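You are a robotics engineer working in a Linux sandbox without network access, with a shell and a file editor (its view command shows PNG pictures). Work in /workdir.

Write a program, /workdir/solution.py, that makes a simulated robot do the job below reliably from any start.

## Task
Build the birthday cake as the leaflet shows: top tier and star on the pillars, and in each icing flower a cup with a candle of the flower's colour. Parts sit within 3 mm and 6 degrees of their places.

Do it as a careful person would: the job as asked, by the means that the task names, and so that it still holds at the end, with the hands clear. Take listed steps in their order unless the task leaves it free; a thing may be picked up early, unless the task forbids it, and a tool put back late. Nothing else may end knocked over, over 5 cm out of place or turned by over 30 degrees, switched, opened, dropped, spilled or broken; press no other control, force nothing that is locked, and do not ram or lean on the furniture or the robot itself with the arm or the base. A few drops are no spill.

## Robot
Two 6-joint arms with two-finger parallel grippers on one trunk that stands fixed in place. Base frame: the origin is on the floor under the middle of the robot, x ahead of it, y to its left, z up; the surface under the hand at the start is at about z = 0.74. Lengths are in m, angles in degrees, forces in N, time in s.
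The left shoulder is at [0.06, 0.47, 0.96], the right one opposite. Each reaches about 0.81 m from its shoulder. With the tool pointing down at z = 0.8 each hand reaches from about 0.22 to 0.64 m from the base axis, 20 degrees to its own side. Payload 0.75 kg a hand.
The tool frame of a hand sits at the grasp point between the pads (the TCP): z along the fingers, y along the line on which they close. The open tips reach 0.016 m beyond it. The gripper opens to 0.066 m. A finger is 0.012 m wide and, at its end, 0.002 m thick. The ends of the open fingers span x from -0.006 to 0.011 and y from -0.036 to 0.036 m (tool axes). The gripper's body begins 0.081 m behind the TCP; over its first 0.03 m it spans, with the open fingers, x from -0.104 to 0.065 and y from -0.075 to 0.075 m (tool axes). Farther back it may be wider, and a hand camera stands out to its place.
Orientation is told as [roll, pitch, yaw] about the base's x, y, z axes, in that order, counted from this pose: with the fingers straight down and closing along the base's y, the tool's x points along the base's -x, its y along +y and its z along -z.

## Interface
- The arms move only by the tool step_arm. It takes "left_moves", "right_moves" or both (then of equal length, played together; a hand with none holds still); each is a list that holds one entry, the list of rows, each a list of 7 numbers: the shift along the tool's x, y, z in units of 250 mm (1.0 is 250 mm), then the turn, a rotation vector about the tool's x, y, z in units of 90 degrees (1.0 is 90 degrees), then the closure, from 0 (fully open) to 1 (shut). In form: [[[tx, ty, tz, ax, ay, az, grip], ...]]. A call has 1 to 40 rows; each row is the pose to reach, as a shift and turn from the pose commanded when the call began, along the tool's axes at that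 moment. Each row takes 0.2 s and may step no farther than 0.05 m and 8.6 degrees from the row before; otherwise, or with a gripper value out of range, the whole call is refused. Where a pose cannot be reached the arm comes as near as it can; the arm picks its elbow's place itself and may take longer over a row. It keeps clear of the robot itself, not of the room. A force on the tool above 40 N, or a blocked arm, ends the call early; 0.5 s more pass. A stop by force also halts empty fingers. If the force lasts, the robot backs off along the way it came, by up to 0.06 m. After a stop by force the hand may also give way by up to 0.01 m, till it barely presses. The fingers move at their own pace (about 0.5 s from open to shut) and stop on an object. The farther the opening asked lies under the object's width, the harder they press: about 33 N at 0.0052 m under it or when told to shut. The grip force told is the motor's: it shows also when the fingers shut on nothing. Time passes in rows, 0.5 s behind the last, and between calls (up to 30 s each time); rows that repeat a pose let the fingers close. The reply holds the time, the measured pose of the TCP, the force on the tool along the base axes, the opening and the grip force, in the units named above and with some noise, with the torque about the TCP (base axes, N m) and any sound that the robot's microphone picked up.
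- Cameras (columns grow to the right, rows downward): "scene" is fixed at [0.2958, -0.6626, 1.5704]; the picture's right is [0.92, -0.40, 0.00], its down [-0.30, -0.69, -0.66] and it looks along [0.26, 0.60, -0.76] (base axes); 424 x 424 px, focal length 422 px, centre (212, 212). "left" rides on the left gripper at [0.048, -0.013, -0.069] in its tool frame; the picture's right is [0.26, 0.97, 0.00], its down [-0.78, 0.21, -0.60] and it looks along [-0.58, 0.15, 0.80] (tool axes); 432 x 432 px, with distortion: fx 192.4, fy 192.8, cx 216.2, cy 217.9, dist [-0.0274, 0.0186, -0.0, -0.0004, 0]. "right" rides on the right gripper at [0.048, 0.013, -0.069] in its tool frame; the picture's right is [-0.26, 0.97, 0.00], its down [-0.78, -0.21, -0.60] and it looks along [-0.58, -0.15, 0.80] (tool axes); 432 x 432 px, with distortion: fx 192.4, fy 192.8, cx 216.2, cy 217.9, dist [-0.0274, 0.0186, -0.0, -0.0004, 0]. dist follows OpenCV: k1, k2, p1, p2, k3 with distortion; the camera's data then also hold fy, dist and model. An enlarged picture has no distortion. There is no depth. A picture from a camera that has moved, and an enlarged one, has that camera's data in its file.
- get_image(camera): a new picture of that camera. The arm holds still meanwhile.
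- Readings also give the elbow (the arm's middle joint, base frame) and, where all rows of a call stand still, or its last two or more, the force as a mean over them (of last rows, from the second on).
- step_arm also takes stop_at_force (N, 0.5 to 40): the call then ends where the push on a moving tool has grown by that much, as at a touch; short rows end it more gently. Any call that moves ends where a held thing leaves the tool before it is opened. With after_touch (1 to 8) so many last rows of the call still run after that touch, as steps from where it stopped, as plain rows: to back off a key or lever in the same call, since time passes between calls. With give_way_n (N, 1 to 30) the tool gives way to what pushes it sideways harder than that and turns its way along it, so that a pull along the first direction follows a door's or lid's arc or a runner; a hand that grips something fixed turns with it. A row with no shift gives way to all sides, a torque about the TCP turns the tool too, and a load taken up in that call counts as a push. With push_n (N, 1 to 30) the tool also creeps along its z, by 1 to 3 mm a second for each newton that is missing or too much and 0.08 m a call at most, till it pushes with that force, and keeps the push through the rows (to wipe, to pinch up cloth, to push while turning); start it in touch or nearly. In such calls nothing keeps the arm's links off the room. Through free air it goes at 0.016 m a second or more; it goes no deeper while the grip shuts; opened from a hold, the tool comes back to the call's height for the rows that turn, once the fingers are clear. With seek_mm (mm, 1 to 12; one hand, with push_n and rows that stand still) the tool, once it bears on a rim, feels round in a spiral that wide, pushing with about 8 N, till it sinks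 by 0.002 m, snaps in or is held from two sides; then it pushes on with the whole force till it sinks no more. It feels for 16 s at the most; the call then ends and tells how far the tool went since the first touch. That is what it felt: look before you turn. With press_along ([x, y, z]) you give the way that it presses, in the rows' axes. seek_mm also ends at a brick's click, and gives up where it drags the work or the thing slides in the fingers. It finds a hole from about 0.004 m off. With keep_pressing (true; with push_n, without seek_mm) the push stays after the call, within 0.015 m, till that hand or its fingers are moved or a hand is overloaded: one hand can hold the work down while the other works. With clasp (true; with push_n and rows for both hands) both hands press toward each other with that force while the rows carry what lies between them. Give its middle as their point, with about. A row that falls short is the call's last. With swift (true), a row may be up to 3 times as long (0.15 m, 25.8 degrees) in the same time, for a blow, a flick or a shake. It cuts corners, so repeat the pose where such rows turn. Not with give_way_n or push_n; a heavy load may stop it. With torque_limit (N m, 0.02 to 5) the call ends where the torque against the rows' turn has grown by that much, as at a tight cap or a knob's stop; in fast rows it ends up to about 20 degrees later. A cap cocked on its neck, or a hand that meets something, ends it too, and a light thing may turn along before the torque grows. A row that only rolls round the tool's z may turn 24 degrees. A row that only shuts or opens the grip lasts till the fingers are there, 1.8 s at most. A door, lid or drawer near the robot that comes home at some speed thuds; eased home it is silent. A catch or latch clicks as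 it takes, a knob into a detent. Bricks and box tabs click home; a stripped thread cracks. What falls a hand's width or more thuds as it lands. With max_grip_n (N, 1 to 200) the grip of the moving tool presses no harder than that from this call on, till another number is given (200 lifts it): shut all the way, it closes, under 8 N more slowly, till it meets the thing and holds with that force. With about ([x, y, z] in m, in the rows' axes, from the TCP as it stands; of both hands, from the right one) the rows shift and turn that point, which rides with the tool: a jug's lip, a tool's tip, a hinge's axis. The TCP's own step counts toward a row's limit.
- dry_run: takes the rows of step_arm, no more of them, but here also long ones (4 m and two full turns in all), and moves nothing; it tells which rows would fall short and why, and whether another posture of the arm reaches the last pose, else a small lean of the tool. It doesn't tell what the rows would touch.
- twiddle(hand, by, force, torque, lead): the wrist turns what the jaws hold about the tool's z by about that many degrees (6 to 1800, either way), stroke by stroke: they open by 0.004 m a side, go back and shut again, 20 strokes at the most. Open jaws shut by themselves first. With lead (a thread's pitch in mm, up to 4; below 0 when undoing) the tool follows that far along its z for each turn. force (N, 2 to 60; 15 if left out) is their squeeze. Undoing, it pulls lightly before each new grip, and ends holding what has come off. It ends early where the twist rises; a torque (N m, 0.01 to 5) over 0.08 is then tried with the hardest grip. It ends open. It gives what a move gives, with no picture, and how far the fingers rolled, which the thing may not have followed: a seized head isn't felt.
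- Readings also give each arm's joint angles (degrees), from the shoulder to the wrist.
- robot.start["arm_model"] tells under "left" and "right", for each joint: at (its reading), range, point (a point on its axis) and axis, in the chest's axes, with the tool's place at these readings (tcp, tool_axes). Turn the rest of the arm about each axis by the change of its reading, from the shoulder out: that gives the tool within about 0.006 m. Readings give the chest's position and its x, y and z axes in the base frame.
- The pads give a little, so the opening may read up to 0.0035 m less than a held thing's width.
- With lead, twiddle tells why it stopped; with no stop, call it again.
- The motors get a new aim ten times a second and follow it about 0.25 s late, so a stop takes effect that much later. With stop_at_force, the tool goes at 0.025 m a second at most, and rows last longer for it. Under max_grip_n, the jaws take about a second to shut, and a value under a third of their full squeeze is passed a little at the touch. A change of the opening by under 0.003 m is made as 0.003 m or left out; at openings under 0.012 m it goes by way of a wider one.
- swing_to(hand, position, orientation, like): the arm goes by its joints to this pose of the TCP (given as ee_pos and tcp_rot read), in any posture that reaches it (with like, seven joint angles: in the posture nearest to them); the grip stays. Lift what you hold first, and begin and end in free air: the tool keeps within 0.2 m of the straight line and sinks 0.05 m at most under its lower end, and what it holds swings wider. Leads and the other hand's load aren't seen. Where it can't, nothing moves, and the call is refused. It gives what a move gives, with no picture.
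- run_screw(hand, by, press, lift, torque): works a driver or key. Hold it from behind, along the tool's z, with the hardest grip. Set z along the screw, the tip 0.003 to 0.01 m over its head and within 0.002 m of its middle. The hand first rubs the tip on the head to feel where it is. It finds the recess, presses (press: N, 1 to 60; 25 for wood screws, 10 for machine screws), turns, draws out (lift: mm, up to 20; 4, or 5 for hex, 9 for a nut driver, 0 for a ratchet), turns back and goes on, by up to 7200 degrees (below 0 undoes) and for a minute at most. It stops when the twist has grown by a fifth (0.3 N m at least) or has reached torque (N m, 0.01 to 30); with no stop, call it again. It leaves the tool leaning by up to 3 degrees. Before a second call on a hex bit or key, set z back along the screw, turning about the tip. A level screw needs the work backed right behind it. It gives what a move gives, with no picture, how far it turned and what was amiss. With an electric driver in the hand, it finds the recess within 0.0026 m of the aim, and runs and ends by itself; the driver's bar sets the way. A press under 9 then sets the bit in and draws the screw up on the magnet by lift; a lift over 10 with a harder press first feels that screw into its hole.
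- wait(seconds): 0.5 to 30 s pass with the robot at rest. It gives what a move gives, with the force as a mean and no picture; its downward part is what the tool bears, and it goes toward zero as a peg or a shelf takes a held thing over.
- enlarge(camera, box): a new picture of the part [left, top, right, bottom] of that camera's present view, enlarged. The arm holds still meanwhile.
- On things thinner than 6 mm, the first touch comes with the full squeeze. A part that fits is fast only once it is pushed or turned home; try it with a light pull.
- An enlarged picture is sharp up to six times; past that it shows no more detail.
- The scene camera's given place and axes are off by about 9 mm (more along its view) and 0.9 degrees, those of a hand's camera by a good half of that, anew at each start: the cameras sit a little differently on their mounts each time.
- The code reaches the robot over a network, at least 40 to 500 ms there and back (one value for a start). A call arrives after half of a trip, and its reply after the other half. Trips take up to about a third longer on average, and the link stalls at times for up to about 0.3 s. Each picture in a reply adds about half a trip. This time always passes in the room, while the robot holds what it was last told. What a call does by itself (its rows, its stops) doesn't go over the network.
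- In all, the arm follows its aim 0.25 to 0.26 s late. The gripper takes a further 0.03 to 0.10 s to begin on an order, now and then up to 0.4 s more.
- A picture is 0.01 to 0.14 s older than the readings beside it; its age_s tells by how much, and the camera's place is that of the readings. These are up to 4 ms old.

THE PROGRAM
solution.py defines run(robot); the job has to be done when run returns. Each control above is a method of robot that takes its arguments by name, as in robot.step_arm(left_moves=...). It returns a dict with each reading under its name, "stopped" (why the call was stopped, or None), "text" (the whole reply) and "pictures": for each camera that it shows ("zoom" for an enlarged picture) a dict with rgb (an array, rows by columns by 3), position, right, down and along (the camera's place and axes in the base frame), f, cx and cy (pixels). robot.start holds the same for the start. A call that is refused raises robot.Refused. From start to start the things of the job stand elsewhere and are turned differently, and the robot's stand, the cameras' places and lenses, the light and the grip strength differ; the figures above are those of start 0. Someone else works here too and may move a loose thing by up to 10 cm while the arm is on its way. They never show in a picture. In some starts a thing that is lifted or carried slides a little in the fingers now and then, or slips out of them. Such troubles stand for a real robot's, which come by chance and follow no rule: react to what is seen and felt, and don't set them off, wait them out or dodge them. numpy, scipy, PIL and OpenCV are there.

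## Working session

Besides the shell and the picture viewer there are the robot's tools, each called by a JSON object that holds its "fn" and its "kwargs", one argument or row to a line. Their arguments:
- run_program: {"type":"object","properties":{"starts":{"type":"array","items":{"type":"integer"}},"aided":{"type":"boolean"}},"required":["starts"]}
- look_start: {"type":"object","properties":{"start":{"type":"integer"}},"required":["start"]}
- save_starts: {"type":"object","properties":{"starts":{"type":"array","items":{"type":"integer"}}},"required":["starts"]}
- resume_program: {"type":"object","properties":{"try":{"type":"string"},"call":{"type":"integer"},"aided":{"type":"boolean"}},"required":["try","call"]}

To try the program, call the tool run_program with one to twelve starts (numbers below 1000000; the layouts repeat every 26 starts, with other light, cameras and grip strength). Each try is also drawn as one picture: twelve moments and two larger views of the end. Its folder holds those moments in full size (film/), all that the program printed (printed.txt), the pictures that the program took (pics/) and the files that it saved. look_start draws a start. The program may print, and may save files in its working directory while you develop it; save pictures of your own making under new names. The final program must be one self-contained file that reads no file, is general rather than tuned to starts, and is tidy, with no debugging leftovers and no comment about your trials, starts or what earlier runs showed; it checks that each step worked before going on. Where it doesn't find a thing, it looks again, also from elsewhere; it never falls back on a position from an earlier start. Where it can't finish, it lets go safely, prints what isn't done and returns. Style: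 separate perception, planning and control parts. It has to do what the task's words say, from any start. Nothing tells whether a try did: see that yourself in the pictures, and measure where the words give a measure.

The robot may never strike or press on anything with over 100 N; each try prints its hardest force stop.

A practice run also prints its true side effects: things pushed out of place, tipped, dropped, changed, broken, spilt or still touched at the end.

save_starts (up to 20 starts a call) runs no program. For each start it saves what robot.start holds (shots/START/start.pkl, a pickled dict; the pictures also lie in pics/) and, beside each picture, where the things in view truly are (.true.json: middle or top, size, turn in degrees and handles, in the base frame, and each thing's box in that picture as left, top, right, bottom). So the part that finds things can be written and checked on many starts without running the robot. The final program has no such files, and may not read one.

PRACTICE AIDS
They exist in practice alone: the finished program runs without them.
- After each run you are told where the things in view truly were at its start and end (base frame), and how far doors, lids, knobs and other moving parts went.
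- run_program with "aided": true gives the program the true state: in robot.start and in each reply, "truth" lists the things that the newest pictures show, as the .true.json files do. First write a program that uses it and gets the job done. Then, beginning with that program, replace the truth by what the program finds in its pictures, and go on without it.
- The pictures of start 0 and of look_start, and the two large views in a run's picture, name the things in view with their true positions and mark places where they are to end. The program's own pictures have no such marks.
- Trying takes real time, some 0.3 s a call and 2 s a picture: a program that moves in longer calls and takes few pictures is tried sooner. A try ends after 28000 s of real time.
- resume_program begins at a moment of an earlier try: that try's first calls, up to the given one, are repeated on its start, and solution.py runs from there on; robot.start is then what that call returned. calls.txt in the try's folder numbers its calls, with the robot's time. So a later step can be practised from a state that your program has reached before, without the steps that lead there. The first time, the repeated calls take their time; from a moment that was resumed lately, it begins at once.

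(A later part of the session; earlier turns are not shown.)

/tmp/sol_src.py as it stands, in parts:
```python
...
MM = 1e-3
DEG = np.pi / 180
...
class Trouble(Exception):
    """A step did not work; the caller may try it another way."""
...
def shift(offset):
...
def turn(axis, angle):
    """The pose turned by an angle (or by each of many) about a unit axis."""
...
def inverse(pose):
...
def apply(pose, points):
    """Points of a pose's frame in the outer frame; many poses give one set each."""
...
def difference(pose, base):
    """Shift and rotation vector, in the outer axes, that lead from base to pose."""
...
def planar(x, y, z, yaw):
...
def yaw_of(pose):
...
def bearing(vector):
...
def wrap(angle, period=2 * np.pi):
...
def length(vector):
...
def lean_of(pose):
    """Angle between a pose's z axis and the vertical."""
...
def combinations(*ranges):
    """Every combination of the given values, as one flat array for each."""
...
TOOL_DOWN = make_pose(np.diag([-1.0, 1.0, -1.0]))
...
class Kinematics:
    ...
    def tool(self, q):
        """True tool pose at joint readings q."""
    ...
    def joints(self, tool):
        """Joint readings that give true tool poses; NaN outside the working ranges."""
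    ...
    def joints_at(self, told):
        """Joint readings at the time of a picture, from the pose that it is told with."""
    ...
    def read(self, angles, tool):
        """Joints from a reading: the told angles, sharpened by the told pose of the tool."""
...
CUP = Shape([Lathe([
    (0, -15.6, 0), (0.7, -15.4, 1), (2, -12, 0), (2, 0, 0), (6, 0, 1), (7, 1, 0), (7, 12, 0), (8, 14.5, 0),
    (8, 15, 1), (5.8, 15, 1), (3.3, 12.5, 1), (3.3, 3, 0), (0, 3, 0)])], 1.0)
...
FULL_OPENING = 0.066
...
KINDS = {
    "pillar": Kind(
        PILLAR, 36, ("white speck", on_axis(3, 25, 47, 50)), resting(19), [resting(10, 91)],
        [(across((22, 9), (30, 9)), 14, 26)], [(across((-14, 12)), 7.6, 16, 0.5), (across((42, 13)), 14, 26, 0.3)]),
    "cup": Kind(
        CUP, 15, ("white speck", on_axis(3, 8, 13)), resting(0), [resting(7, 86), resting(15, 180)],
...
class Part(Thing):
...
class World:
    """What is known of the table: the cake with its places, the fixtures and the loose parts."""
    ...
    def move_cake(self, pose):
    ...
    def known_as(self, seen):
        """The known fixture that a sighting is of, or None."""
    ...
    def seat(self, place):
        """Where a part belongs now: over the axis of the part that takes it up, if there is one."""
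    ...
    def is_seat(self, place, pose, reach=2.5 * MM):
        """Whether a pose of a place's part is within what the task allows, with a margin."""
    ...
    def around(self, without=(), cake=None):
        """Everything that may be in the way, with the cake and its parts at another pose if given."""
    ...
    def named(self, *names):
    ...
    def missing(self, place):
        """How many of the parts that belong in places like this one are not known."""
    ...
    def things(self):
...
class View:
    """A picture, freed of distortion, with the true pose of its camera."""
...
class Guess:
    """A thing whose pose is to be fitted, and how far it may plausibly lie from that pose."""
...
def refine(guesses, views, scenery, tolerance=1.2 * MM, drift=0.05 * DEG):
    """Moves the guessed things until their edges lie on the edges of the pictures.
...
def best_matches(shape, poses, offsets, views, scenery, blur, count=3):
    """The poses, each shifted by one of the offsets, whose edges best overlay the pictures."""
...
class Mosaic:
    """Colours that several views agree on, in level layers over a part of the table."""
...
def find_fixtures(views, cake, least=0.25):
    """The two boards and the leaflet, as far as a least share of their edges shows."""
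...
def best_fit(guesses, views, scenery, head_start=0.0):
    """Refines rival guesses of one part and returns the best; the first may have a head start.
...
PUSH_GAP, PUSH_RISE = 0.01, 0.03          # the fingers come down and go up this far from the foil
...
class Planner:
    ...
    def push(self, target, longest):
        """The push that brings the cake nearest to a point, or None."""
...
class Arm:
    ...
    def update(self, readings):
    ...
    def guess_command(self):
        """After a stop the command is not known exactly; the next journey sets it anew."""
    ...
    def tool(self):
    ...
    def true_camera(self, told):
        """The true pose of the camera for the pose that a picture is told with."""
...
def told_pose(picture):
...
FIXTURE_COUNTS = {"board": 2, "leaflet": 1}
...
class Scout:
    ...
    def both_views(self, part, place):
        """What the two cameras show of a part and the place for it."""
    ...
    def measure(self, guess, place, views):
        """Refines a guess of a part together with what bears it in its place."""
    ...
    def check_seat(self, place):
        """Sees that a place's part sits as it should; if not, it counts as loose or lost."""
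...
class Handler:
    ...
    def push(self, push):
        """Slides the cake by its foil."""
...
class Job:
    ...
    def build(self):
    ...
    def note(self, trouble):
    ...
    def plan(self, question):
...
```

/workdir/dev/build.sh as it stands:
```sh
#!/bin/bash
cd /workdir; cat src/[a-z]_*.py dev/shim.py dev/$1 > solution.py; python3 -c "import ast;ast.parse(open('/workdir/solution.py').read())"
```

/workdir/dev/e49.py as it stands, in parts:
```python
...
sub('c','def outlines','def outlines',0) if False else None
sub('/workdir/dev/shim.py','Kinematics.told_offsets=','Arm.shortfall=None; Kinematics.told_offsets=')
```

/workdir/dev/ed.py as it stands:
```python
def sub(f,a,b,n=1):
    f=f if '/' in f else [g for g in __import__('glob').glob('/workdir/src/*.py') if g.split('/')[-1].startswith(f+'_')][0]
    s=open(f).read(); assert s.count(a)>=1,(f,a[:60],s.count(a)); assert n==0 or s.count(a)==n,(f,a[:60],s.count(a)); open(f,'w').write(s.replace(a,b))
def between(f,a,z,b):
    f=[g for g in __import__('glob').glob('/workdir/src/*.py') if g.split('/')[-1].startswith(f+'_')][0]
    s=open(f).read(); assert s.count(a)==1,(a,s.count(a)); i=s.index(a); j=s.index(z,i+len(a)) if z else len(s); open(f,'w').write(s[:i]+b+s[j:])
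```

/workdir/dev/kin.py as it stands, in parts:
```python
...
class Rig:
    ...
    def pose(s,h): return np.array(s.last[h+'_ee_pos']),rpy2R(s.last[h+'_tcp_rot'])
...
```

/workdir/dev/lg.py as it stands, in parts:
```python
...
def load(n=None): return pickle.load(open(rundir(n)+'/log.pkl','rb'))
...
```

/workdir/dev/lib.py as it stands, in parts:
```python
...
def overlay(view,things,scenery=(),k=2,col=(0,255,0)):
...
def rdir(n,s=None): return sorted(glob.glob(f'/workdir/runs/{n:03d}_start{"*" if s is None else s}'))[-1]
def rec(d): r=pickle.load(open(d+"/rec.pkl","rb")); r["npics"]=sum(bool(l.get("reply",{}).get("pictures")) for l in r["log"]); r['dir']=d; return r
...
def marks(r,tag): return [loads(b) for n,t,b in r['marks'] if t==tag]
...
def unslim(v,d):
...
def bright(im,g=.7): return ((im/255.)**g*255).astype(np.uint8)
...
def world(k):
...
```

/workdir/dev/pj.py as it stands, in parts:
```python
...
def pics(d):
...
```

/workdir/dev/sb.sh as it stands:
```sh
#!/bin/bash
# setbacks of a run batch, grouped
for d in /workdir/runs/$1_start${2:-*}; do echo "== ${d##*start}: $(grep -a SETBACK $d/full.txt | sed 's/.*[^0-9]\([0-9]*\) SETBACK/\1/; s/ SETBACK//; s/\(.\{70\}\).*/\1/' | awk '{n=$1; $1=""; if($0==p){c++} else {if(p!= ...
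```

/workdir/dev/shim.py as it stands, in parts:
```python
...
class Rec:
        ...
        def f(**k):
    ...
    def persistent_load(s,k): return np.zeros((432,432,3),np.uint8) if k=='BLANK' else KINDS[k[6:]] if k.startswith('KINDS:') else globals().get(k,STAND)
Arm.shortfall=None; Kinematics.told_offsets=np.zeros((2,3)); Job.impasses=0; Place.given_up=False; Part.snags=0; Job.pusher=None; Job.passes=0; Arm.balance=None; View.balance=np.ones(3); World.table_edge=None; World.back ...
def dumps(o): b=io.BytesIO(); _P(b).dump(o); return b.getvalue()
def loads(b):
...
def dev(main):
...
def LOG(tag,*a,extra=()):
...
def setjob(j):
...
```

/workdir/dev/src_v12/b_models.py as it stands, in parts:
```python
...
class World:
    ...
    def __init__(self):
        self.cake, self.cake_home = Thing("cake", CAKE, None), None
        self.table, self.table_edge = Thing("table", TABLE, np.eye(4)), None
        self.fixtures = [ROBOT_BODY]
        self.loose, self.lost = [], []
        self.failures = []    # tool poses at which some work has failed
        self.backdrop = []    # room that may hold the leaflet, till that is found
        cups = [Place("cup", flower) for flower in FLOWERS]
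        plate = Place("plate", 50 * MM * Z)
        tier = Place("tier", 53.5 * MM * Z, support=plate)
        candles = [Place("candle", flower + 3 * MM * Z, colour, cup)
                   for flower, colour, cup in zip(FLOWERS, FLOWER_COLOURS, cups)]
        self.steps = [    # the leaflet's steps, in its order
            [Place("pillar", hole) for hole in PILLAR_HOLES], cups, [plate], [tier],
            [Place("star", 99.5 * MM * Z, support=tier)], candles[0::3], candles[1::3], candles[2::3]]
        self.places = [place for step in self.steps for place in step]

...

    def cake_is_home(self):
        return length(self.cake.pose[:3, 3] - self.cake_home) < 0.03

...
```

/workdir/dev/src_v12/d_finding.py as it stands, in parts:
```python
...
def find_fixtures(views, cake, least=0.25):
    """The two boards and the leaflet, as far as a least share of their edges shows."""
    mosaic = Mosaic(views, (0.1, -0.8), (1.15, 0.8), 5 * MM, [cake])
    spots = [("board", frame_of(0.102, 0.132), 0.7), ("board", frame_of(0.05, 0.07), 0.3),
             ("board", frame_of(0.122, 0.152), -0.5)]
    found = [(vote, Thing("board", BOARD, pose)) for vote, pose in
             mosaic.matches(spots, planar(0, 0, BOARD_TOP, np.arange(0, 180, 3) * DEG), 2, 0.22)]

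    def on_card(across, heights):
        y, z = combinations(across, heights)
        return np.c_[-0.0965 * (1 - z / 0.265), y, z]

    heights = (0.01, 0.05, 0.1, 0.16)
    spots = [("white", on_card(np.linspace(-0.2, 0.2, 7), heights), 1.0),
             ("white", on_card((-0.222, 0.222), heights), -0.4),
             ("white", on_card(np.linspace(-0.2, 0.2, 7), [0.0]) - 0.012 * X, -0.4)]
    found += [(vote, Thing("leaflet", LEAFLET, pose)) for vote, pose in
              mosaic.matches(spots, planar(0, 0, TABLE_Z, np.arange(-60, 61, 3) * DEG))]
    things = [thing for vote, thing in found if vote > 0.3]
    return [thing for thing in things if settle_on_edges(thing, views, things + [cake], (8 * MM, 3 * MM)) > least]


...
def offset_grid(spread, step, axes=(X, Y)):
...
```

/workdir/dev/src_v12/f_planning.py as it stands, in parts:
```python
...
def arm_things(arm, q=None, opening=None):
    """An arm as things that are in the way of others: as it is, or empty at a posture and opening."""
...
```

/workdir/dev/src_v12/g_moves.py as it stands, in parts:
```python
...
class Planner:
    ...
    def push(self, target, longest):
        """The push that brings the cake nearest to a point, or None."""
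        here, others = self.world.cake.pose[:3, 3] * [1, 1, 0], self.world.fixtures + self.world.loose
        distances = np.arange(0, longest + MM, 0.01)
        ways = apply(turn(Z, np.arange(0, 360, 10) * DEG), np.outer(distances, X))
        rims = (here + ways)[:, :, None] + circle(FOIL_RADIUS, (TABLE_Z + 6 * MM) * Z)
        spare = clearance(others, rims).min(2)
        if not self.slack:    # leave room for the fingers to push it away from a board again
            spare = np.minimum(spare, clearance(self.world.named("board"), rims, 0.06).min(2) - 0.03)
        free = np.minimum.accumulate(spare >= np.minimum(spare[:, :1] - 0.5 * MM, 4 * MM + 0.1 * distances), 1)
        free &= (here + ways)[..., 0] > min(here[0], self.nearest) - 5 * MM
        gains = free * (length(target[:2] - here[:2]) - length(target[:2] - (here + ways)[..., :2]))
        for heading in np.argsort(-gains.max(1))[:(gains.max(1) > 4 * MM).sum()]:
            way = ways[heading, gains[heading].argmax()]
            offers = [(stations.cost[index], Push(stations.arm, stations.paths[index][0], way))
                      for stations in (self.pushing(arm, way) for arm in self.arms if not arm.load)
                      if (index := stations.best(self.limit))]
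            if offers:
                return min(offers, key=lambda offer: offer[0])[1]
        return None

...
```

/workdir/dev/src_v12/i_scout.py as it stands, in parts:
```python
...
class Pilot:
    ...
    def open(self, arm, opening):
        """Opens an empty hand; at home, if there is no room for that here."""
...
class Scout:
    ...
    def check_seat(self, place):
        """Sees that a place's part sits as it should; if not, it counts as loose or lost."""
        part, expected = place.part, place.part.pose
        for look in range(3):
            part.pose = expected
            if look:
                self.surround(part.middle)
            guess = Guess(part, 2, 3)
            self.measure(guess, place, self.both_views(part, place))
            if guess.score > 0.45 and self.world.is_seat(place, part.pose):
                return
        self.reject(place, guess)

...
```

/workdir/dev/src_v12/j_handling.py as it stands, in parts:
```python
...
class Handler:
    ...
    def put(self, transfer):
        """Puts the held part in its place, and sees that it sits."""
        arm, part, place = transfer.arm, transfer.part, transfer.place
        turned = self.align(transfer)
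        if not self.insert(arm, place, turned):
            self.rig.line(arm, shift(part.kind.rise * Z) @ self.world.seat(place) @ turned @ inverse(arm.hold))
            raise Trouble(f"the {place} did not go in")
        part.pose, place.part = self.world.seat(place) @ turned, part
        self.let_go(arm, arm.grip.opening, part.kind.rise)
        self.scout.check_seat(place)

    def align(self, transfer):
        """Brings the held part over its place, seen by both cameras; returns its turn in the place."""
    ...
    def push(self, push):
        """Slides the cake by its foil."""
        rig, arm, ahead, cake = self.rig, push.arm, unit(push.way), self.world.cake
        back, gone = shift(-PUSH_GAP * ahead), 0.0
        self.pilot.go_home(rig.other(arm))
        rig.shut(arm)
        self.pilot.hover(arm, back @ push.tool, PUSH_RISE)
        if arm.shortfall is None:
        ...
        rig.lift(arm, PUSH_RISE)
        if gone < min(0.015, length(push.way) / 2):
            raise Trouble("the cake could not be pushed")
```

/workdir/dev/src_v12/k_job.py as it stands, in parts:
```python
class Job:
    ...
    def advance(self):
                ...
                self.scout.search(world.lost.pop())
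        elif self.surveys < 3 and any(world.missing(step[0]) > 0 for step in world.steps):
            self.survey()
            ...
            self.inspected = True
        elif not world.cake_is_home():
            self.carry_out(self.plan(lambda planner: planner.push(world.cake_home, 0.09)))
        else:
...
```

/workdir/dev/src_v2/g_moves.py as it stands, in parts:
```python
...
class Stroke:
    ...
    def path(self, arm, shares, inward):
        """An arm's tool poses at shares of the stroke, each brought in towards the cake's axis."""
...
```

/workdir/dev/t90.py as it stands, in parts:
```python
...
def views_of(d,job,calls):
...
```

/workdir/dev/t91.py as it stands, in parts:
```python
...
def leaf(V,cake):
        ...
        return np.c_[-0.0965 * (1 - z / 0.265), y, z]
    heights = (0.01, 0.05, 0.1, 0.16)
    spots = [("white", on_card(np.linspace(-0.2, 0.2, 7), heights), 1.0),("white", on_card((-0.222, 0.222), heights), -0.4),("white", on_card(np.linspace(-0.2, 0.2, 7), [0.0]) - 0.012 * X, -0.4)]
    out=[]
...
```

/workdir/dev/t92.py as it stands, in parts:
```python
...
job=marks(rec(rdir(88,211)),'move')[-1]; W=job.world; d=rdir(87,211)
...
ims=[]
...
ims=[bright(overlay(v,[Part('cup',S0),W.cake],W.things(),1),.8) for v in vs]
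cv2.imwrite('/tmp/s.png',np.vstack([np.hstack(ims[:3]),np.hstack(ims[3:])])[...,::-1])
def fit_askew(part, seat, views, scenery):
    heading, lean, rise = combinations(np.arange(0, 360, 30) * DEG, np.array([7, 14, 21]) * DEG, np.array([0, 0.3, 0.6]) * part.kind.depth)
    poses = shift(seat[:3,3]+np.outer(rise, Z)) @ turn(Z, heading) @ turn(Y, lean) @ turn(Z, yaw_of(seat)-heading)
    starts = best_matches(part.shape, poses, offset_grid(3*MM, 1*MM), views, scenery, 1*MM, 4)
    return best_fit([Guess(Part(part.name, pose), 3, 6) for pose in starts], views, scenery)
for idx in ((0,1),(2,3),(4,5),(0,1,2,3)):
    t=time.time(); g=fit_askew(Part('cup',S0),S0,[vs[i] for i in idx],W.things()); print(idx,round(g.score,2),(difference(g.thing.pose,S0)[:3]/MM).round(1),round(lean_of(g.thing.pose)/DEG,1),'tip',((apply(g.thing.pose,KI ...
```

```bash
cd /workdir/dev; sed -n 282,292p ../src/d_finding.py; cat > t93.py <<'E'
exec(open('t92.py').read().split('for c in ():')[0])
cake=planar(.4097,-.0193,.822,110.3*DEG); W.move_cake(cake)
place=min((p for p in W.places if p.name=='cup'),key=lambda p:length(W.seat(p)[:2,3]-[.475,-.03])); place.part=None
for pl in W.places:
    if pl.part: pl.part.pose=W.seat(pl)
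S0=W.seat(place); ims=[]
def V(call,hand,op):
    p=[p for p in pics(d) if p['call']==call][0]; p=dict(p,rgb=np.ascontiguousarray(cv2.imread(p['file'])[...,::-1])); arm=job.rig.arms[hand]; told=told_pose(p)
    arm.q=arm.kinematics.joints_at(told); v=View(p,arm.true_camera(told),(arm.hand,call//2),[]); v.told,v.balance=told,arm.balance; return v
for c,h in ((772,KINDS['cup'].rise),(776,.024)):
    vs=[V(c,0,0),V(c+1,1,0)]; L,R=job.rig.arms
    for v in vs: v.occluders=arm_things(L,L.q,.066)+arm_things(R,R.q,.014)
    heading, lean, rise = combinations(np.arange(0, 360, 30) * DEG, np.array([3, 10, 17,24]) * DEG, h+np.array([-3,0,3])*MM)
    poses = shift(S0[:3,3]+np.outer(rise, Z)) @ turn(Z, heading) @ turn(Y, lean) @ turn(Z, -heading)
    for s in best_matches(CUP, poses, offset_grid(7*MM, 1*MM), vs, W.things(), 1*MM, 5):
        g=Guess(Part('cup',s),3,6); refine([g],vs,W.things()); P=g.thing.pose; T=inverse(R.tool)@P
        print(c,round(g.score,2),round(g.seen),((P-S0)[:3,3]/MM).round(1),round(lean_of(P)/DEG,1),'axis in tool',T[:3,2].round(2),'tool tilt',round(lean_of(TOOL_DOWN@R.tool)/DEG),R.tool[2,:3].round(2),'mid in tool',(apply(T,8*MM*Z)/MM).round(1))
        if not ims or ims[-1][0]!=c or g.score>ims[-1][1]: ims=[i for i in ims if i[0]!=c]+[(c,g.score,[bright(overlay(v,[g.thing],W.things(),2),.7)[200:660,200:760] for v in vs])]
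cv2.imwrite('/tmp/s.png',np.vstack([np.hstack(i[2]) for i in ims])[...,::-1])
E
python3 t93.py; sed -n '/    def watch/,/^    def /p' ../src/i_scout.py; sed -n '/^def watching\|^def viewpoint\|^def best_view/,/^def /p' ../src/f_planning.py; grep -n "^def " ../src/f_planning.py
```

```text
def fit_held(part, tool, views, scenery):
    """The best fit of a held part, which may have slid and swung between the pads."""
    pads, axes = apply(tool, PADS), tool[:3, :3]
    swung = [nudged(part.pose, np.r_[0, 0, 0, angle * axes[:, 1]], pads) for angle in np.arange(-42, 43, 6) * DEG]
    slides = offset_grid(12 * MM, 1.2 * MM, (axes[:, 0], axes[:, 2]))
    starts = [part.pose] + best_matches(part.shape, np.array(swung), slides, views, scenery, 1.2 * MM, 2)
    guesses = [Guess(Part(part.name, pose), (2, 0.7, 2), (1.5, 4, 1.5), axes, pads) for pose in starts]
    return best_fit(guesses, views, scenery, 0.04)


def fit_offered(part, tool, own, other):
[ 0.411 -0.02   0.822] 109.93784296994926
772 0.87 226 [ 0.7  0.1 34.3] 2.1 axis in tool [ 0.69  0.01 -0.73] tool tilt 45 [ 0.71  0.   -0.7 ] mid in tool [ 2.9  0.1 14.3]
772 0.87 226 [ 0.7  0.1 34.3] 2.1 axis in tool [ 0.69  0.01 -0.73] tool tilt 45 [ 0.71  0.   -0.7 ] mid in tool [ 2.9  0.1 14.3]
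772 0.87 226 [ 0.7  0.1 34.3] 2.1 axis in tool [ 0.69  0.01 -0.73] tool tilt 45 [ 0.71  0.   -0.7 ] mid in tool [ 2.9  0.1 14.3]
772 0.86 226 [ 0.7  0.1 34.3] 2.1 axis in tool [ 0.69  0.01 -0.73] tool tilt 45 [ 0.71  0.   -0.7 ] mid in tool [ 2.9  0.1 14.3]
772 0.87 226 [ 0.7  0.1 34.3] 2.1 axis in tool [ 0.69  0.01 -0.73] tool tilt 45 [ 0.71  0.   -0.7 ] mid in tool [ 2.9  0.1 14.3]
776 0.91 230 [ 0.3 -1.1 22.1] 0.1 axis in tool [ 0.69  0.01 -0.73] tool tilt 43 [ 0.69  0.02 -0.73] mid in tool [ 2.7  0.  14.6]
776 0.91 229 [ 0.3 -1.1 22.1] 0.1 axis in tool [ 0.69  0.01 -0.73] tool tilt 43 [ 0.69  0.02 -0.73] mid in tool [ 2.7  0.  14.6]
776 0.91 230 [ 0.2 -1.1 22.2] 0.1 axis in tool [ 0.69  0.02 -0.73] tool tilt 43 [ 0.69  0.02 -0.73] mid in tool [ 2.7  0.  14.6]
776 0.91 229 [ 0.3 -1.1 22.1] 0.1 axis in tool [ 0.69  0.01 -0.73] tool tilt 43 [ 0.69  0.02 -0.73] mid in tool [ 2.7  0.  14.6]
776 0.91 229 [ 0.2 -1.1 22.1] 0.1 axis in tool [ 0.69  0.02 -0.73] tool tilt 43 [ 0.69  0.02 -0.73] mid in tool [ 2.7  0.  14.6]
    def watch(self, arm, points, steepness, other_eyes=(), distances=(0.15, 0.19, 0.24), reserved=()):
        """Brings the camera to where points show well, and not as they do from other eyes.

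        The arm stays out of the reserved room, which is given as things.
        """
        obstacles = [*self.obstacles(arm), *reserved]
        scenery = self.world.things() + arm_things(self.rig.other(arm))[:3]
        self.go_to_look(arm, good_viewpoints(arm, points, distances, steepness, obstacles, scenery, other_eyes))

    def nearest_arm(self, point):
def viewpoints(arm, target, distances, off_axis=8 * DEG):
    """Postures from which the camera has a point in view beyond the fingertips, and its places."""
    kinematics = arm.kinematics
    heading, tilt, spin, distance = combinations(
        np.arange(0, 360, 20) * DEG, np.array([5, 20, 35, 50, 65]) * DEG,
        np.arange(0, 360, 45) * DEG, distances)
    attitude = tool_attitude(heading, tilt, spin)
    eye = kinematics.eye()[:3, 3]
    sight = Z * np.cos(off_axis) - unit(eye * [1, 1, 0]) * np.sin(off_axis)
    eyes = target - apply(attitude, sight) * distance[:, None]
    q = kinematics.joints(shift(eyes - apply(attitude, eye)) @ attitude)
    good = np.isfinite(q[:, 0]) & (q[:, 2] > 30 * DEG) & (q[:, 4] > 22 * DEG)
    return q[good], eyes[good]


def first_with_room(arm, q, cost, obstacles, margin=0.015):
7:def hand_things(tool, opening):
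11:def arm_things(arm, q=None, opening=None):
23:def letting_go(arm, tool):
28:def hand_room(tools, obstacles, opening, limit, stride=1, load=()):
44:def room(arm, q, obstacles, opening=None, limit=0.02, stride=1):
60:def travel_time(q, other):
69:def way_out(arm, q, obstacles):
83:def detours(arm, ends, obstacles):
95:def route(arm, goal, obstacles, margin=0.015):
132:def viewpoints(arm, target, distances, off_axis=8 * DEG):
147:def first_with_room(arm, q, cost, obstacles, margin=0.015):
155:def good_viewpoints(arm, points, distances, steepness, obstacles, scenery, other_eyes=()):
169:def covering_viewpoints(arm, middle, spread, distances, obstacles, count):
189:def short_tour(start, postures):
196:def varied_viewpoints(arm, target, obstacles, count):
```

View /tmp/s.png

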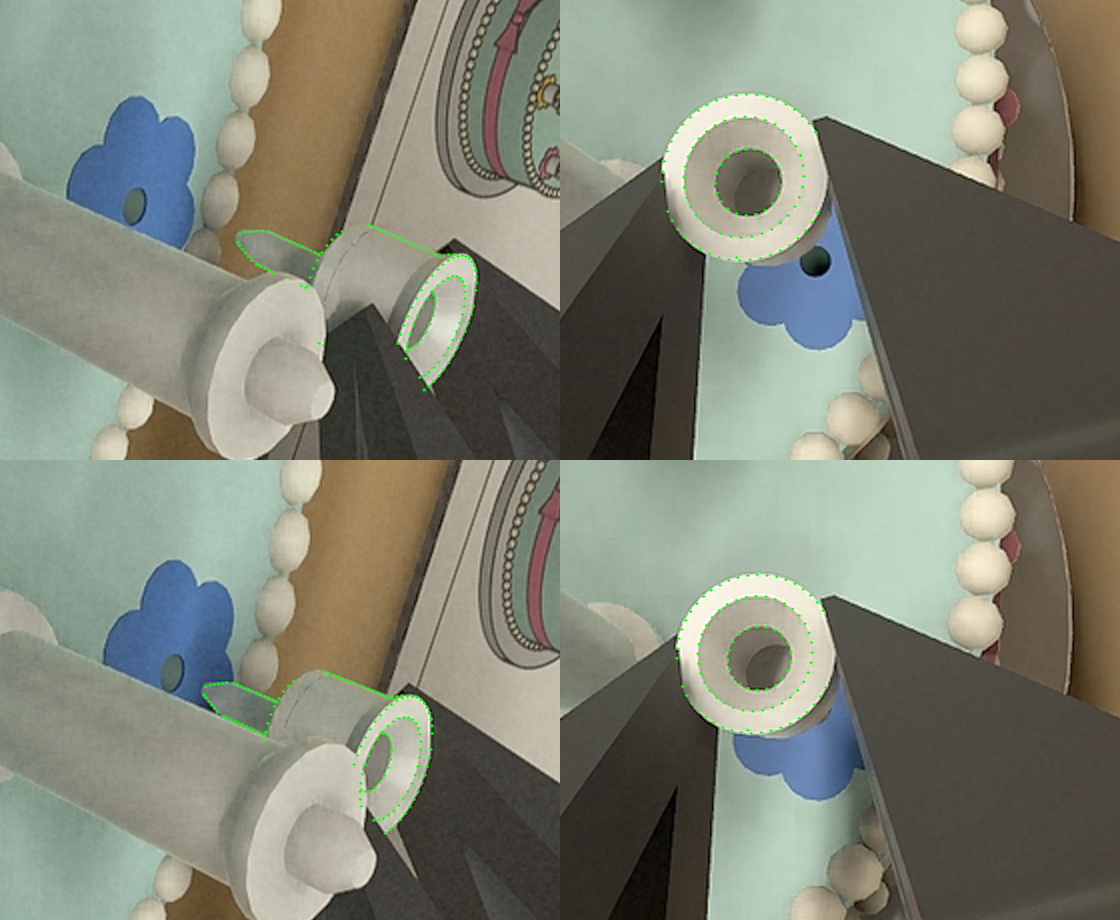

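```bash
cd /workdir/dev; ./lg.sh 88 200 1640 1721 d | cut -c1-900; for r in 070 ; do ./sb.sh $r | grep -o "the cake could not be pushed[ x0-9]*" ; done; grep -a -c PUSH ../runs/070*/full.txt | awk -F: '{s+=$2} END {print s}'; python3 pj.py 87 205 800 1100 | cut -c1-1500; sed -n 1000,1040p ../runs/087_start205/calls.txt | awk '{printf "%s:%s:%s ",$1,$2,substr($4,1,4)}'
```

```text
1640 measure [0.90/209] 0.6 -0.3 -0.2 / -0.1 0 0; [0.75/34] 0.4 -0.1 0 / 0 0 0.1; [0.83/164] 0.5 0 0.4 / -0.1 0.2 0;
1640 sits 0 -0.4 -0.2; 0.05127 0
1650 inspected plate [0.96/795] tier [0.91/721] star [0.83/716] pink candle [0.87/303] pink candle [0.88/244] blue candle [0.91/264] blue candle [0.87/593] yellow candle [0.89/471] yellow candle [0.91/344]
1650 sits -0.2 0 0; 0.08329 -0.05105
1650 sits 0.5 0.2 0.1; 0.14 0
1650 sits -0.5 -0.3 0.2; 4.34 -2.35
1650 sits 0.5 -0.2 -0.1; 0.74 0
1650 sits -0.3 -0.3 -0.1; 0.40 0
1650 sits 0 -0.3 -0.1; 0.15 0
1650 sits -0.2 -0.1 -0.2; 0.11 0
1650 sits 0.1 0 -0.2; 0.34 0
1650 sits -0.9 0.4 -0.1; 1.08 0
@1650 1650 PUSH right 37.6 -13.7 0;
1667 SETBACK the cake could not be pushed
1671 cake [0.93/117] 0.9 -0.3 -0.2 / 0 0 -0.5;
1683 inspected plate [0.92/754] tier [0.89/726] star [0.85/391] pink candle [0.94/291] pink candle [0.91/415] blue candle [0.90/380] blue candle [0.87/443] yellow candle [0.85/228] yellow candle [0.89/316]
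1683 sits -0.6 0.2 0; 0.08415 -0.29
1683 sits -0.3 0.5 0.1; 0.14 0
1683 sits -0.9 -0.2 0.3; 4.56 -2.47
1683 sits -0.2 0 0; 0.83 0
1683 sits -0.1 0.3 0; 0.03754 0
1683 sits -0.2 0.1 -0.1; 0.04736 0
1683 sits -0.1 0.4 -0.1; 0.06694 0
1683 sits 0.1 -0.1 0.2; 0.49 0
1683 sits -0.9 0.2 -0.1; 0.30 0
@1683 1683 PUSH left 37.6 -13.7 0;
1719 inspected plate [0.95/757] tier [0.91/747] star [0.85/613] pink candle [0.92/355] pink candle [0.90/242] blue candle [0.87/419] blue candle [0.87/269] yellow candle [0.91/382] yellow candle [0.91/407]
1719 sits -0.2 0 -0.2; 0.08789 -0.31
1719 sits 0 0.7 -0.1; 0.12 0
1719 sits -0.6 0.1 0.1; 4.33 -3.65
1719 sits -1.0 0.1 -0.4; 0.05881 0
1719 sits -0.6 0.7 -0.3; 0.33 0
1719 sits -0.2 -0.1 -0.5; 0.22 0
1719 sits -0.6 0 -0.2; 0.66 0
1719 sits -0.2 0.4 -0.4; 0.20 0
1719 sits -1.1 -0.2 -0.4; 0.20 0
the cake could not be pushed x2
the cake could not be pushed
38
807 0.64,-0.05; 808 0.47,-0.03; 813 0.69,0.37; 835W 0.50,0.19; 837W 0.41,0.18; 839W 0.34,0.03; 841W 0.31,0.12; 844 0.56,-0.02; 847 0.56,-0.12; 850 0.51,0.22; 853 0.54,0.26; 856 0.48,0.20; 858 0.50,0.20; 860 0.58,-0.02; 863 0.65,-0.12; 865 0.56,-0.10; 868 0.52,-0.01; 872W 0.44,0.03; 874W 0.42,0.29; 876W 0.48,0.17; 878W 0.29,0.05; 880 0.50,0.24; 884 0.48,0.21; 887 0.55,0.22; 889 0.50,0.23; 892 0.58,-0.02; 895 0.66,-0.12; 898 0.63,0.02; 901 0.64,0.03; 903 0.64,0.02; 906 0.64,0.03; 909 0.60,-0.07; 912 0.60,-0.08; 915 0.60,-0.06; 918 0.60,-0.07; 922 0.71,0.32; 951 0.38,0.05; 956 0.36,0.05; 975 0.68,-0.09; 976 0.52,-0.05; 979 0.67,-0.08; 980 0.52,-0.05; 994 0.64,-0.08; 995 0.52,-0.05; 999W 0.52,0.27; 1001W 0.60,0.37; 1003W 0.48,0.48; 1006W 0.48,0.32; 1008W 0.40,0.38; 1012W 0.61,-0.34; 1014W 0.50,-0.23; 1016W 0.50,-0.48; 1018W 0.48,-0.32; 1020W 0.41,-0.38; 1023 0.55,0.06; 1026 0.55,0.07; 1029 0.52,0.02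; 1032 0.66,0.01; 1035 0.47,-0.18; 1037 0.48,-0.20; 1040 0.49,0.06; 1043 0.50,0.07; 1046 0.41,-0.03; 1049 0.45,0.07; 1052 0.47,0.08; 1055 0.46,0.07; 1057 0.46,0.07; 1060 0.55,-0.02; 1063 0.55,-0.01; 1066 0.53,-0.02; 1068 0.64,0.09; 1090 0.56,0.05
1000:1506.3:step 1001:1506.3:get_ 1002:1508.0:step 1003:1508.1:get_ 1004:1512.6:step 1005:1513.4:step 1006:1513.5:get_ 1007:1516.8:step 1008:1516.8:get_ 1009:1518.5:step 1010:1520.3:step 1011:1521.7:step 1012:1521.8:get_ 1013:1523.4:step 1014:1523.5:get_ 1015:1525.4:step 1016:1525.4:get_ 1017:1529.7:step 1018:1529.8:get_ 1019:1533.0:step 1020:1533.1:get_ 1021:1539.6:step 1022:1540.4:step 1023:1540.5:enla 1024:1545.0:step 1025:1545.9:step 1026:1545.9:enla 1027:1549.7:step 1028:1550.5:step 1029:1550.6:enla 1030:1558.2:step 1031:1559.2:step 1032:1559.2:enla 1033:1563.6:step 1034:1565.3:step 1035:1565.4:enla 1036:1569.7:step 1037:1569.8:enla 1038:1574.7:step 1039:1577.3:step 1040:1577.4:enla 
```

View /workdir/runs/087_start205/film.png

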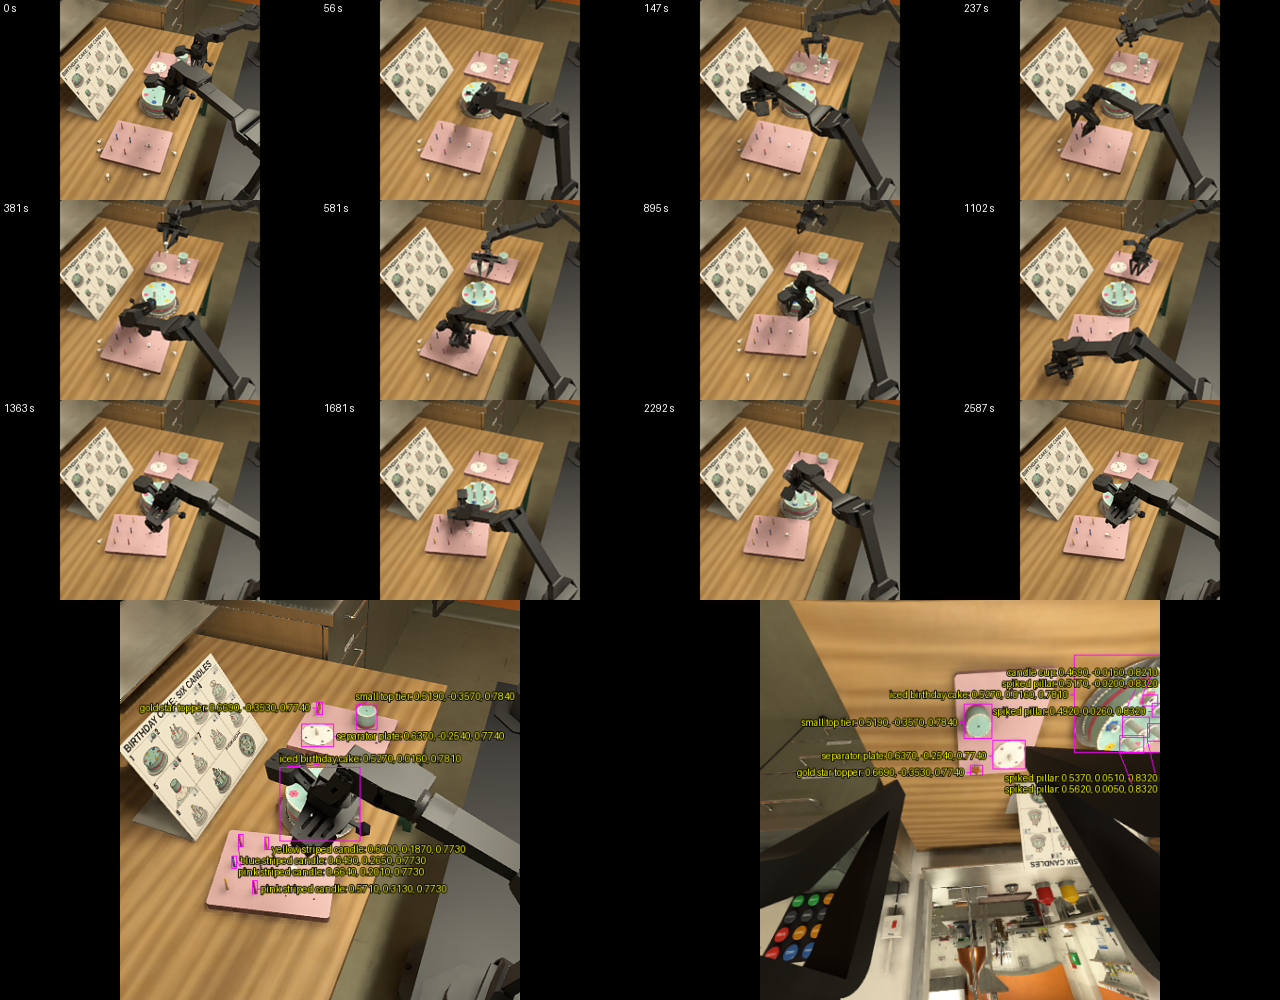

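```bash
cd /workdir/dev; ls -lt --time-style=+%H:%M x*.py | awk '{print $6,$7,$5}' | tr '\n' ';'; echo; ls -d ../runs/*_start{4,23,30,49,56} 2>/dev/null | tr '\n' ' '; for f in x13.py x14.py x15.py x16.py x17.py x18.py; do echo "--- $f"; head -c 420 $f; done
```

```text
18:32 x0.py 457;18:14 x21.py 1436;17:55 x20.py 2693;17:11 x19.py 736;15:26 x18.py 1839;15:07 x17.py 1600;15:03 x16.py 3035;15:01 x15.py 2255;13:46 x14.py 1645;12:26 x13.py 765;08:08 x12.py 1698;07:54 xr.py 418;06:50 x11.py 2052;06:25 x10.py 983;05:27 x9.py 1197;04:38 x8.py 185;04:29 x7.py 1031;04:16 x5.py 2605;04:14 x6.py 2524;03:23 x4.py 355;02:50 x3.py 932;02:35 x2.py 1854;02:21 x1.py 628;
../runs/012_start23 ../runs/012_start4 ../runs/017_start30 ../runs/033_start49 ../runs/034_start49 ../runs/035_start49 ../runs/036_start49 ../runs/037_start49 ../runs/038_start49 ../runs/040_start56 ../runs/041_start56 ../runs/053_start23 ../runs/054_start49 ../runs/055_start49 ../runs/056_start49 ../runs/057_start49 ../runs/058_start49 ../runs/059_start49 ../runs/060_start49 ../runs/061_start49 ../runs/062_start49 ../runs/063_start49 ../runs/064_start56 ../runs/065_start56 ../runs/066_start56 ../runs/067_start56 ../runs/068_start56 ../runs/069_start56 --- x13.py
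def main(robot):
    r=pickle.load(open(f'/workdir/runs/{RUN}/rec.pkl','rb')); job=loads([m for m in r['marks'] if m[1] in('move','surveyed') and m[0]==CALL][-1][2]); job.rig.robot=robot; setjob(job)
    put=Handler.put; dropped=set()
    def drop(self,t):
        if t.part.name not in OFF or t.part.name in dropped: return put(self,t)
        dropped.add(t.part.name); arm=t.arm; o=OFF[t.part.name]
        job.pilot.h--- x14.py
RUN,CALL='051_start177',1303
def touch(job,arm,tool):
    rig=job.rig; job.pilot.go_home(rig.other(arm)); rig.shut(arm); job.pilot.hover(arm,tool,PUSH_RISE)
    rig.approach(arm,FINGERTIP,shift(4*MM*Z)@tool); print(); print('#',arm.hand,len(REC.log),(arm.q/DEG).round())
    goal=apply(tool,FINGERTIP); base=[]
    for n in range(16):
        here=rig.creep(arm,FINGERTIP,goal,-1.5*MM*Z); F=REC.log[-1]['reply'][arm.hand--- x15.py
def main(robot):
    r=pickle.load(open(f'/workdir/runs/033_start49/rec.pkl','rb')); job=loads([m for m in r['marks'] if m[1]=='move' and m[0]==368][-1][2]); job.rig.robot=robot; setjob(job)
    rig,w=job.rig,job.world; arm=rig.arms[0]; part=min(w.loose,key=lambda p:length(p.centre-[.479,.282,.76])); board=min(w.named('board'),key=lambda b:length(b.centre-part.centre))
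    def cup():
        rig.picture(arm); t=min((--- x16.py
def main(robot):
    r=pickle.load(open(f'/workdir/runs/033_start49/rec.pkl','rb')); job=loads([m for m in r['marks'] if m[1]=='move' and m[0]==368][-1][2]); job.rig.robot=robot; setjob(job)
    rig,w=job.rig,job.world; arm=rig.arms[0]; part=min(w.loose,key=lambda p:length(p.centre-[.479,.282,.76])); board=min(w.named('board'),key=lambda b:length(b.centre-part.centre))
    def cup():
        rig.picture(arm); t=min((--- x17.py
def main(robot):
    r=pickle.load(open(f'/workdir/runs/033_start49/rec.pkl','rb')); job=loads([m for m in r['marks'] if m[1]=='move' and m[0]==368][-1][2]); job.rig.robot=robot; setjob(job)
    rig,w=job.rig,job.world; arm=rig.arms[0]; part=min(w.loose,key=lambda p:length(p.centre-[.479,.282,.76])); board=min(w.named('board'),key=lambda b:length(b.centre-part.centre))
    def cup():
        rig.picture(arm); t=min((--- x18.py
def main(robot):
    r=pickle.load(open(f'/workdir/runs/{RUN}/rec.pkl','rb')); job=loads([m for m in r['marks'] if m[1]=='move' and m[0]==CALL][-1][2]); job.rig.robot=robot; setjob(job)
    rig,w=job.rig,job.world; arm=rig.arms[HAND]; part=min((p for p in w.loose if p.name=='cup' and lean_of(p.pose)<.3),key=lambda p:length(p.centre-NEAR)); board=min(w.named('board'),key=lambda b:length(b.centre-part.centre))
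    def 
```

```bash
cd /workdir/dev; grep -a -A3 "1650 PUSH" ../runs/088_start200/full.txt | cut -c1-900;  grep -a -A2 "1683 PUSH" ../runs/088_start200/full.txt | cut -c1-900; python3 - <<'E'
from lib import *
for d in sorted(glob.glob('/workdir/runs/088*')):
  r=rec(d)
  for n,t,b in r['marks']:
    if t=='move' and n in (1650,1683):
        job=loads(b); W=job.world; m=job.plan(lambda p:p.push(W.cake_home,.09)); z=m.tool[:3,2]
        print(n,m.arm.hand,[a.shortfall for a in job.rig.arms],'tilt',lean_of(TOOL_DOWN@m.tool)/DEG,m.tool[2,:2],'veer',wrap(bearing(z)-bearing(m.way))/DEG,m.tool[:3,3],m.arm.kinematics.joints(m.tool)/DEG)
E
python3 pj.py 87 205 1068 1700 | cut -c1-700;  sed -n 1068,1135p ../runs/087_start205/calls.txt | awk '{printf "%s:%s:%s ",$1,$2,substr($4,1,2)}'
```

```text
@1650 1650 PUSH right 37.6 -13.7 0.0;
d: 0.3 0.8 6.5; 0 d: -0.5 -0.5 1.0; 0 d: 0.3 5.1 3.2; 3.83 d: -0.4 2.6 1.3; 3.41 d: -0.5 1.5 -0.4; 2.50 s: 1.7 4.8 3.5; 1.39 4.19 Setback: the cake could not be pushed.
1667 SETBACK the cake could not be pushed
1671 cake [0.93/117] 0.9 -0.3 -0.2 / 0.0 -0.0 -0.5;
@1683 1683 PUSH left 37.6 -13.7 0.0;
d: -0.7 1.0 7.7; 0 d: 1.2 -0.4 2.8; 0 d: 0.2 -3.4 0.1; 0 s: -1.0 -2.8 -3.3; 6.65 0 s: -0.7 -1.9 -3.2; 15.50 0 s: 0.2 0.4 -2.3; 22.91 0 s: 0.1 0.2 -2.3; 30.38 0 s: 0.1 0.2 -2.1; 39.75 0 1706 cake [0.88/106] 2.3 0.0 0.1 / 0.0 0.0 -0.6;
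1719 inspected plate [0.95/757] tier [0.91/747] star [0.85/613] pink candle [0.92/355] pink candle [0.90/242] blue candle [0.87/419] blue candle [0.87/269] yellow candle [0.91/382] yellow candle [0.91/407]
1650 right [0.0, 0.0] tilt 29.99999999999999 [-0.5  0. ] veer 0.0 [0.312 0.019 0.762] [ 73.74   56.086  63.092 -34.556  66.245 109.101]
1683 left [0.0, 0.0] tilt 35.0 [-0.574  0.   ] veer 29.99999999999999 [0.311 0.016 0.761] [ -72.482   47.395   82.248   40.741   55.527 -110.178]
1068 0.64,0.09; 1090 0.56,0.05; 1105 0.56,0.05; 1120 0.56,0.05; 1135 0.56,0.05; 1149 0.56,0.05; 1165 0.56,0.05; 1180 0.56,0.05; 1217 0.54,0.04; 1230 0.55,0.06; 1244 0.55,0.06; 1257 0.55,0.06; 1271 0.55,0.06; 1285 0.55,0.06; 1299 0.55,0.06; 1313 0.55,0.06; 1327 0.55,0.06; 1341 0.55,0.06; 1354 0.55,0.06; 1368 0.55,0.06; 1381 0.55,0.06; 1395 0.55,0.06; 1409 0.55,0.06; 1422 0.54,0.04; 1435 0.55,0.06; 1449 0.55,0.06; 1463 0.55,0.06; 1476 0.54,0.04; 1489 0.55,0.06; 1503 0.55,0.06; 1516 0.55,0.06; 1529 0.55,0.06; 1542 0.55,0.06; 1556 0.55,0.06; 1569 0.55,0.06; 1582 0.55,0.06; 1595 0.55,0.06; 1609 0.55,0.06; 1622 0.54,0.04; 1635 0.55,0.06; 1648 0.55,0.06; 1661 0.55,0.06; 1674 0.55,0.06
1068:1636.5:en 1069:1640.8:st 1070:1642.2:st 1071:1643.1:sw 1072:1647.1:st 1073:1647.8:st 1074:1648.6:st 1075:1649.5:st 1076:1650.7:st 1077:1651.7:st 1078:1652.4:st 1079:1653.2:st 1080:1654.8:st 1081:1656.1:st 1082:1656.9:st 1083:1658.0:st 1084:1659.1:st 1085:1660.9:st 1086:1662.6:st 1087:1664.0:st 1088:1665.3:st 1089:1667.5:st 1090:1667.6:en 1091:1670.8:st 1092:1672.2:sw 1093:1674.7:st 1094:1677.1:st 1095:1678.0:st 1096:1679.0:st 1097:1679.8:st 1098:1680.7:st 1099:1681.7:st 1100:1683.3:st 1101:1685.0:st 1102:1687.4:st 1103:1689.9:st 1104:1692.1:st 1105:1692.2:en 1106:1695.4:st 1107:1696.6:sw 1108:1698.1:st 1109:1699.7:st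 1110:1700.4:st 1111:1701.2:st 1112:1702.2:st 1113:1702.9:st 1114:1704.1:st 1115:1705.8:st 1116:1707.1:st 1117:1708.5:st 1118:1709.8:st 1119:1712.5:st 1120:1712.5:en 1121:1715.7:st 1122:1717.1:sw 1123:1719.6:st 1124:1722.2:st 1125:1723.2:st 1126:1724.0:st 1127:1724.9:st 1128:1725.7:st 1129:1726.5:st 1130:1728.0:st 1131:1729.7:st 1132:1732.1:st 1133:1734.7:st 1134:1736.4:st 1135:1736.5:en 
```

```bash
cd /workdir/dev; cat > e54.py <<'E'
from ed import *
sub('d','''    """The two boards and the leaflet, as far as a least share of their edges shows."""''',
'''    """The two boards, and the leaflet behind the cake, as far as a least share of their edges shows."""''')
sub('d','''    heights = (0.01, 0.05, 0.1, 0.16)
''','''    mosaic = Mosaic(views, (cake.pose[0, 3], -0.8), (1.15, 0.8), 5 * MM, [cake])
    heights = (0.01, 0.05, 0.1, 0.16)
''')
sub('d','''def fit_held(part, tool, views, scenery):''','''def fit_askew(part, seat, views, scenery):
    """The best fit of a part that leans in its seat, or is only part of the way in."""
    heading, lean, share = combinations(np.arange(0, 360, 30) * DEG, np.array([7, 14, 21]) * DEG, (0, 0.3, 0.6))
    leaning = turn(Z, heading - yaw_of(seat)) @ turn(Y, lean) @ turn(Z, yaw_of(seat) - heading)
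    poses = seat @ shift(np.outer(share * part.kind.depth, Z)) @ leaning
    starts = best_matches(part.shape, poses, offset_grid(3 * MM, 1 * MM), views, scenery, 1 * MM, 4)
    return best_fit([Guess(Part(part.name, pose), 3, 6) for pose in starts], views, scenery)


def fit_held(part, tool, views, scenery):''')
sub('i','''            guess = Guess(part, 2, 3)
            self.measure(guess, place, self.both_views(part, place))
            if guess.score > 0.45 and self.world.is_seat(place, part.pose):
                return
''','''            guess, views = Guess(part, 2, 3), self.both_views(part, place)
            self.measure(guess, place, views)
            if guess.score > 0.45 and self.world.is_seat(place, part.pose):
                return
        if guess.score < 0.7:
            askew = fit_askew(part, expected, views, self.world.around([part]))
            LOG('askew', askew, difference(askew.thing.pose, expected))
            guess = askew if askew.score > 0.72 else guess
''')
sub('b','''        self.backdrop = []    # room that may hold the leaflet, till that is found
''','''        self.backdrop = []    # room that may hold the leaflet, till that is found
        self.balks = 0        # pushes in a row that have not moved the cake
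''')
sub('b','''    def cake_is_home(self):''','''    def is_complete(self):
        """Whether all fixtures and all parts are known."""
        return (all(len(self.named(name)) == count for name, count in FIXTURE_COUNTS.items())
                and all(self.missing(step[0]) <= 0 for step in self.steps))

    def cake_slides(self):
        return self.balks < 8

    def cake_is_home(self):''')
sub('g','''        """The push that brings the cake nearest to a point, or None."""
''','''        """The push that brings the cake nearest to a point, or None."""
        if not self.world.cake_slides():
            return None
''')
sub('k','''self.surveys < 3 and any(world.missing(step[0]) > 0 for step in world.steps):''','''self.surveys < 3 and not world.is_complete():''')
sub('k','''        elif not world.cake_is_home():''','''        elif not world.cake_is_home() and world.cake_slides():''')
sub('j','''        back, gone = shift(-PUSH_GAP * ahead), 0.0
''','''        back, gone = shift(-PUSH_GAP * ahead), 0.0
        self.world.balks += 1
''')
sub('j','''            raise Trouble("the cake could not be pushed")
''','''            raise Trouble("the cake could not be pushed")
        self.world.balks = 0
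''')
sub('j','''        self.scout.check_seat(place)
''','''        self.scout.check_seat(place)
        self.world.balks = 0
''')
sub('/workdir/dev/shim.py','Job.impasses=0;','Job.impasses=0; World.balks=0;')
E
python3 e54.py; grep -n "FIXTURE_COUNTS\|SURVEY_DISTANCES" ../src/*.py | cut -c1-170
cat > x22.py <<'E'
def main(robot):
    r=pickle.load(open('/workdir/runs/088_start211/rec.pkl','rb'))
    job=next(j for j in (loads(m[2]) for m in r['marks'] if m[1]=='move') if all(p.part for p in j.world.places if p.name=='cup')); job.rig.robot=robot; setjob(job); W=job.world
    for a in job.rig.arms: a.update(robot.start); a.guess_command(); a.closure=float(np.clip(1-a.opening/FULL_OPENING,0,1))
    W.move_cake(planar(.4097,-.0193,.822,110.3*DEG))
    for pl in W.places:
        if pl.part: pl.part.pose=W.seat(pl)
    place=min((p for p in W.places if p.name=='cup'),key=lambda p:length(W.seat(p)[:2,3]-[.475,-.03]))
    try: job.scout.check_seat(place)
    except Trouble as t: job.note(t)
    for _ in range(14):
        job.STEPS=1; job.build()
        if place.part or place.given_up: break
    print('# setbacks',job.setbacks,'undone',[str(p) for p in job.world.places if not p.part][:3])
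run=dev(main)
E
./build.sh x22.py; cat > t94.py <<'E'
from t90 import *
import multiprocessing
def one(d):
    r=rec(d); job=marks(r,'surveyed')[0]; W=job.world
    V=[unslim(v,d) for tag,v,T in marks(r,'view') if tag=='overview'][:10]
    print(os.path.basename(d),[((f.pose-W.known_as(f).pose)[:2,3]/MM).round().tolist() if W.known_as(f) else f.pose[:2,3] for f in find_fixtures(V,W.cake)],flush=True)
job=marks(rec(rdir(88,200)),'surveyed')[0]
for c in (range(57,77),range(200,220)): print([(f.name,f.pose[:2,3].round(3)) for f in find_fixtures(views_of(rdir(87,200),job,c),job.world.cake)])
with multiprocessing.Pool(2) as p: p.map(one,sorted(glob.glob('/workdir/runs/070*')),1)
E
OMP_NUM_THREADS=1 python3 t94.py
```

```text
../src/b_models.py:450:        return (all(len(self.named(name)) == count for name, count in FIXTURE_COUNTS.items())
../src/i_scout.py:116:FIXTURE_COUNTS = {"board": 2, "leaflet": 1}
../src/i_scout.py:117:SURVEY_DISTANCES = [(0.26, 0.33), (0.21, 0.26), (0.3, 0.38), (0.18, 0.22), (0.24, 0.3), (0.2, 0.34)]
../src/i_scout.py:193:            if not world.known_as(seen) and len(world.named(seen.name)) < FIXTURE_COUNTS[seen.name]:
../src/k_job.py:74:            self.scout.survey(SURVEY_DISTANCES[self.surveys - 1], fallen=self.surveys > 1)
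../src/k_job.py:79:        if self.surveys < len(SURVEY_DISTANCES) and self.world.missing(place) > 0:
[('board', array([0.447, 0.301])), ('board', array([ 0.403, -0.313])), ('leaflet', array([ 0.79 , -0.022]))]
[('board', array([0.447, 0.301])), ('board', array([ 0.403, -0.313])), ('leaflet', array([ 0.791, -0.021]))]
070_start182 [[0.0, -0.0], [0.0, -0.0], [-1.0, 0.0]]
070_start177 [[0.0, -0.0], [-0.0, -0.0], [-1.0, 0.0]]
070_start183 [[0.0, -0.0], [0.0, 0.0], [-1.0, -1.0]]
070_start184 [[0.0, -0.0], [0.0, -0.0], [-1.0, -0.0]]
070_start185 [[0.0, 0.0], [0.0, 0.0], [2.0, -3.0]]
070_start187 [[0.0, -0.0], [0.0, -0.0], [-1.0, 1.0]]
070_start189 [[0.0, -0.0], [1.0, 0.0], [-1.0, 0.0]]
070_start188 [[0.0, -0.0], [0.0, 0.0], [-1.0, 1.0]]
070_start190 [[-0.0, -0.0], [-0.0, -0.0], [-1.0, -0.0]]
070_start191 [[-0.0, 0.0], [0.0, 0.0], [-1.0, -0.0]]
070_start192 [[-0.0, -0.0], [-0.0, 0.0], [-1.0, -0.0]]
070_start193 [[0.0, -0.0], [0.0, -0.0], [-1.0, -0.0]]
```

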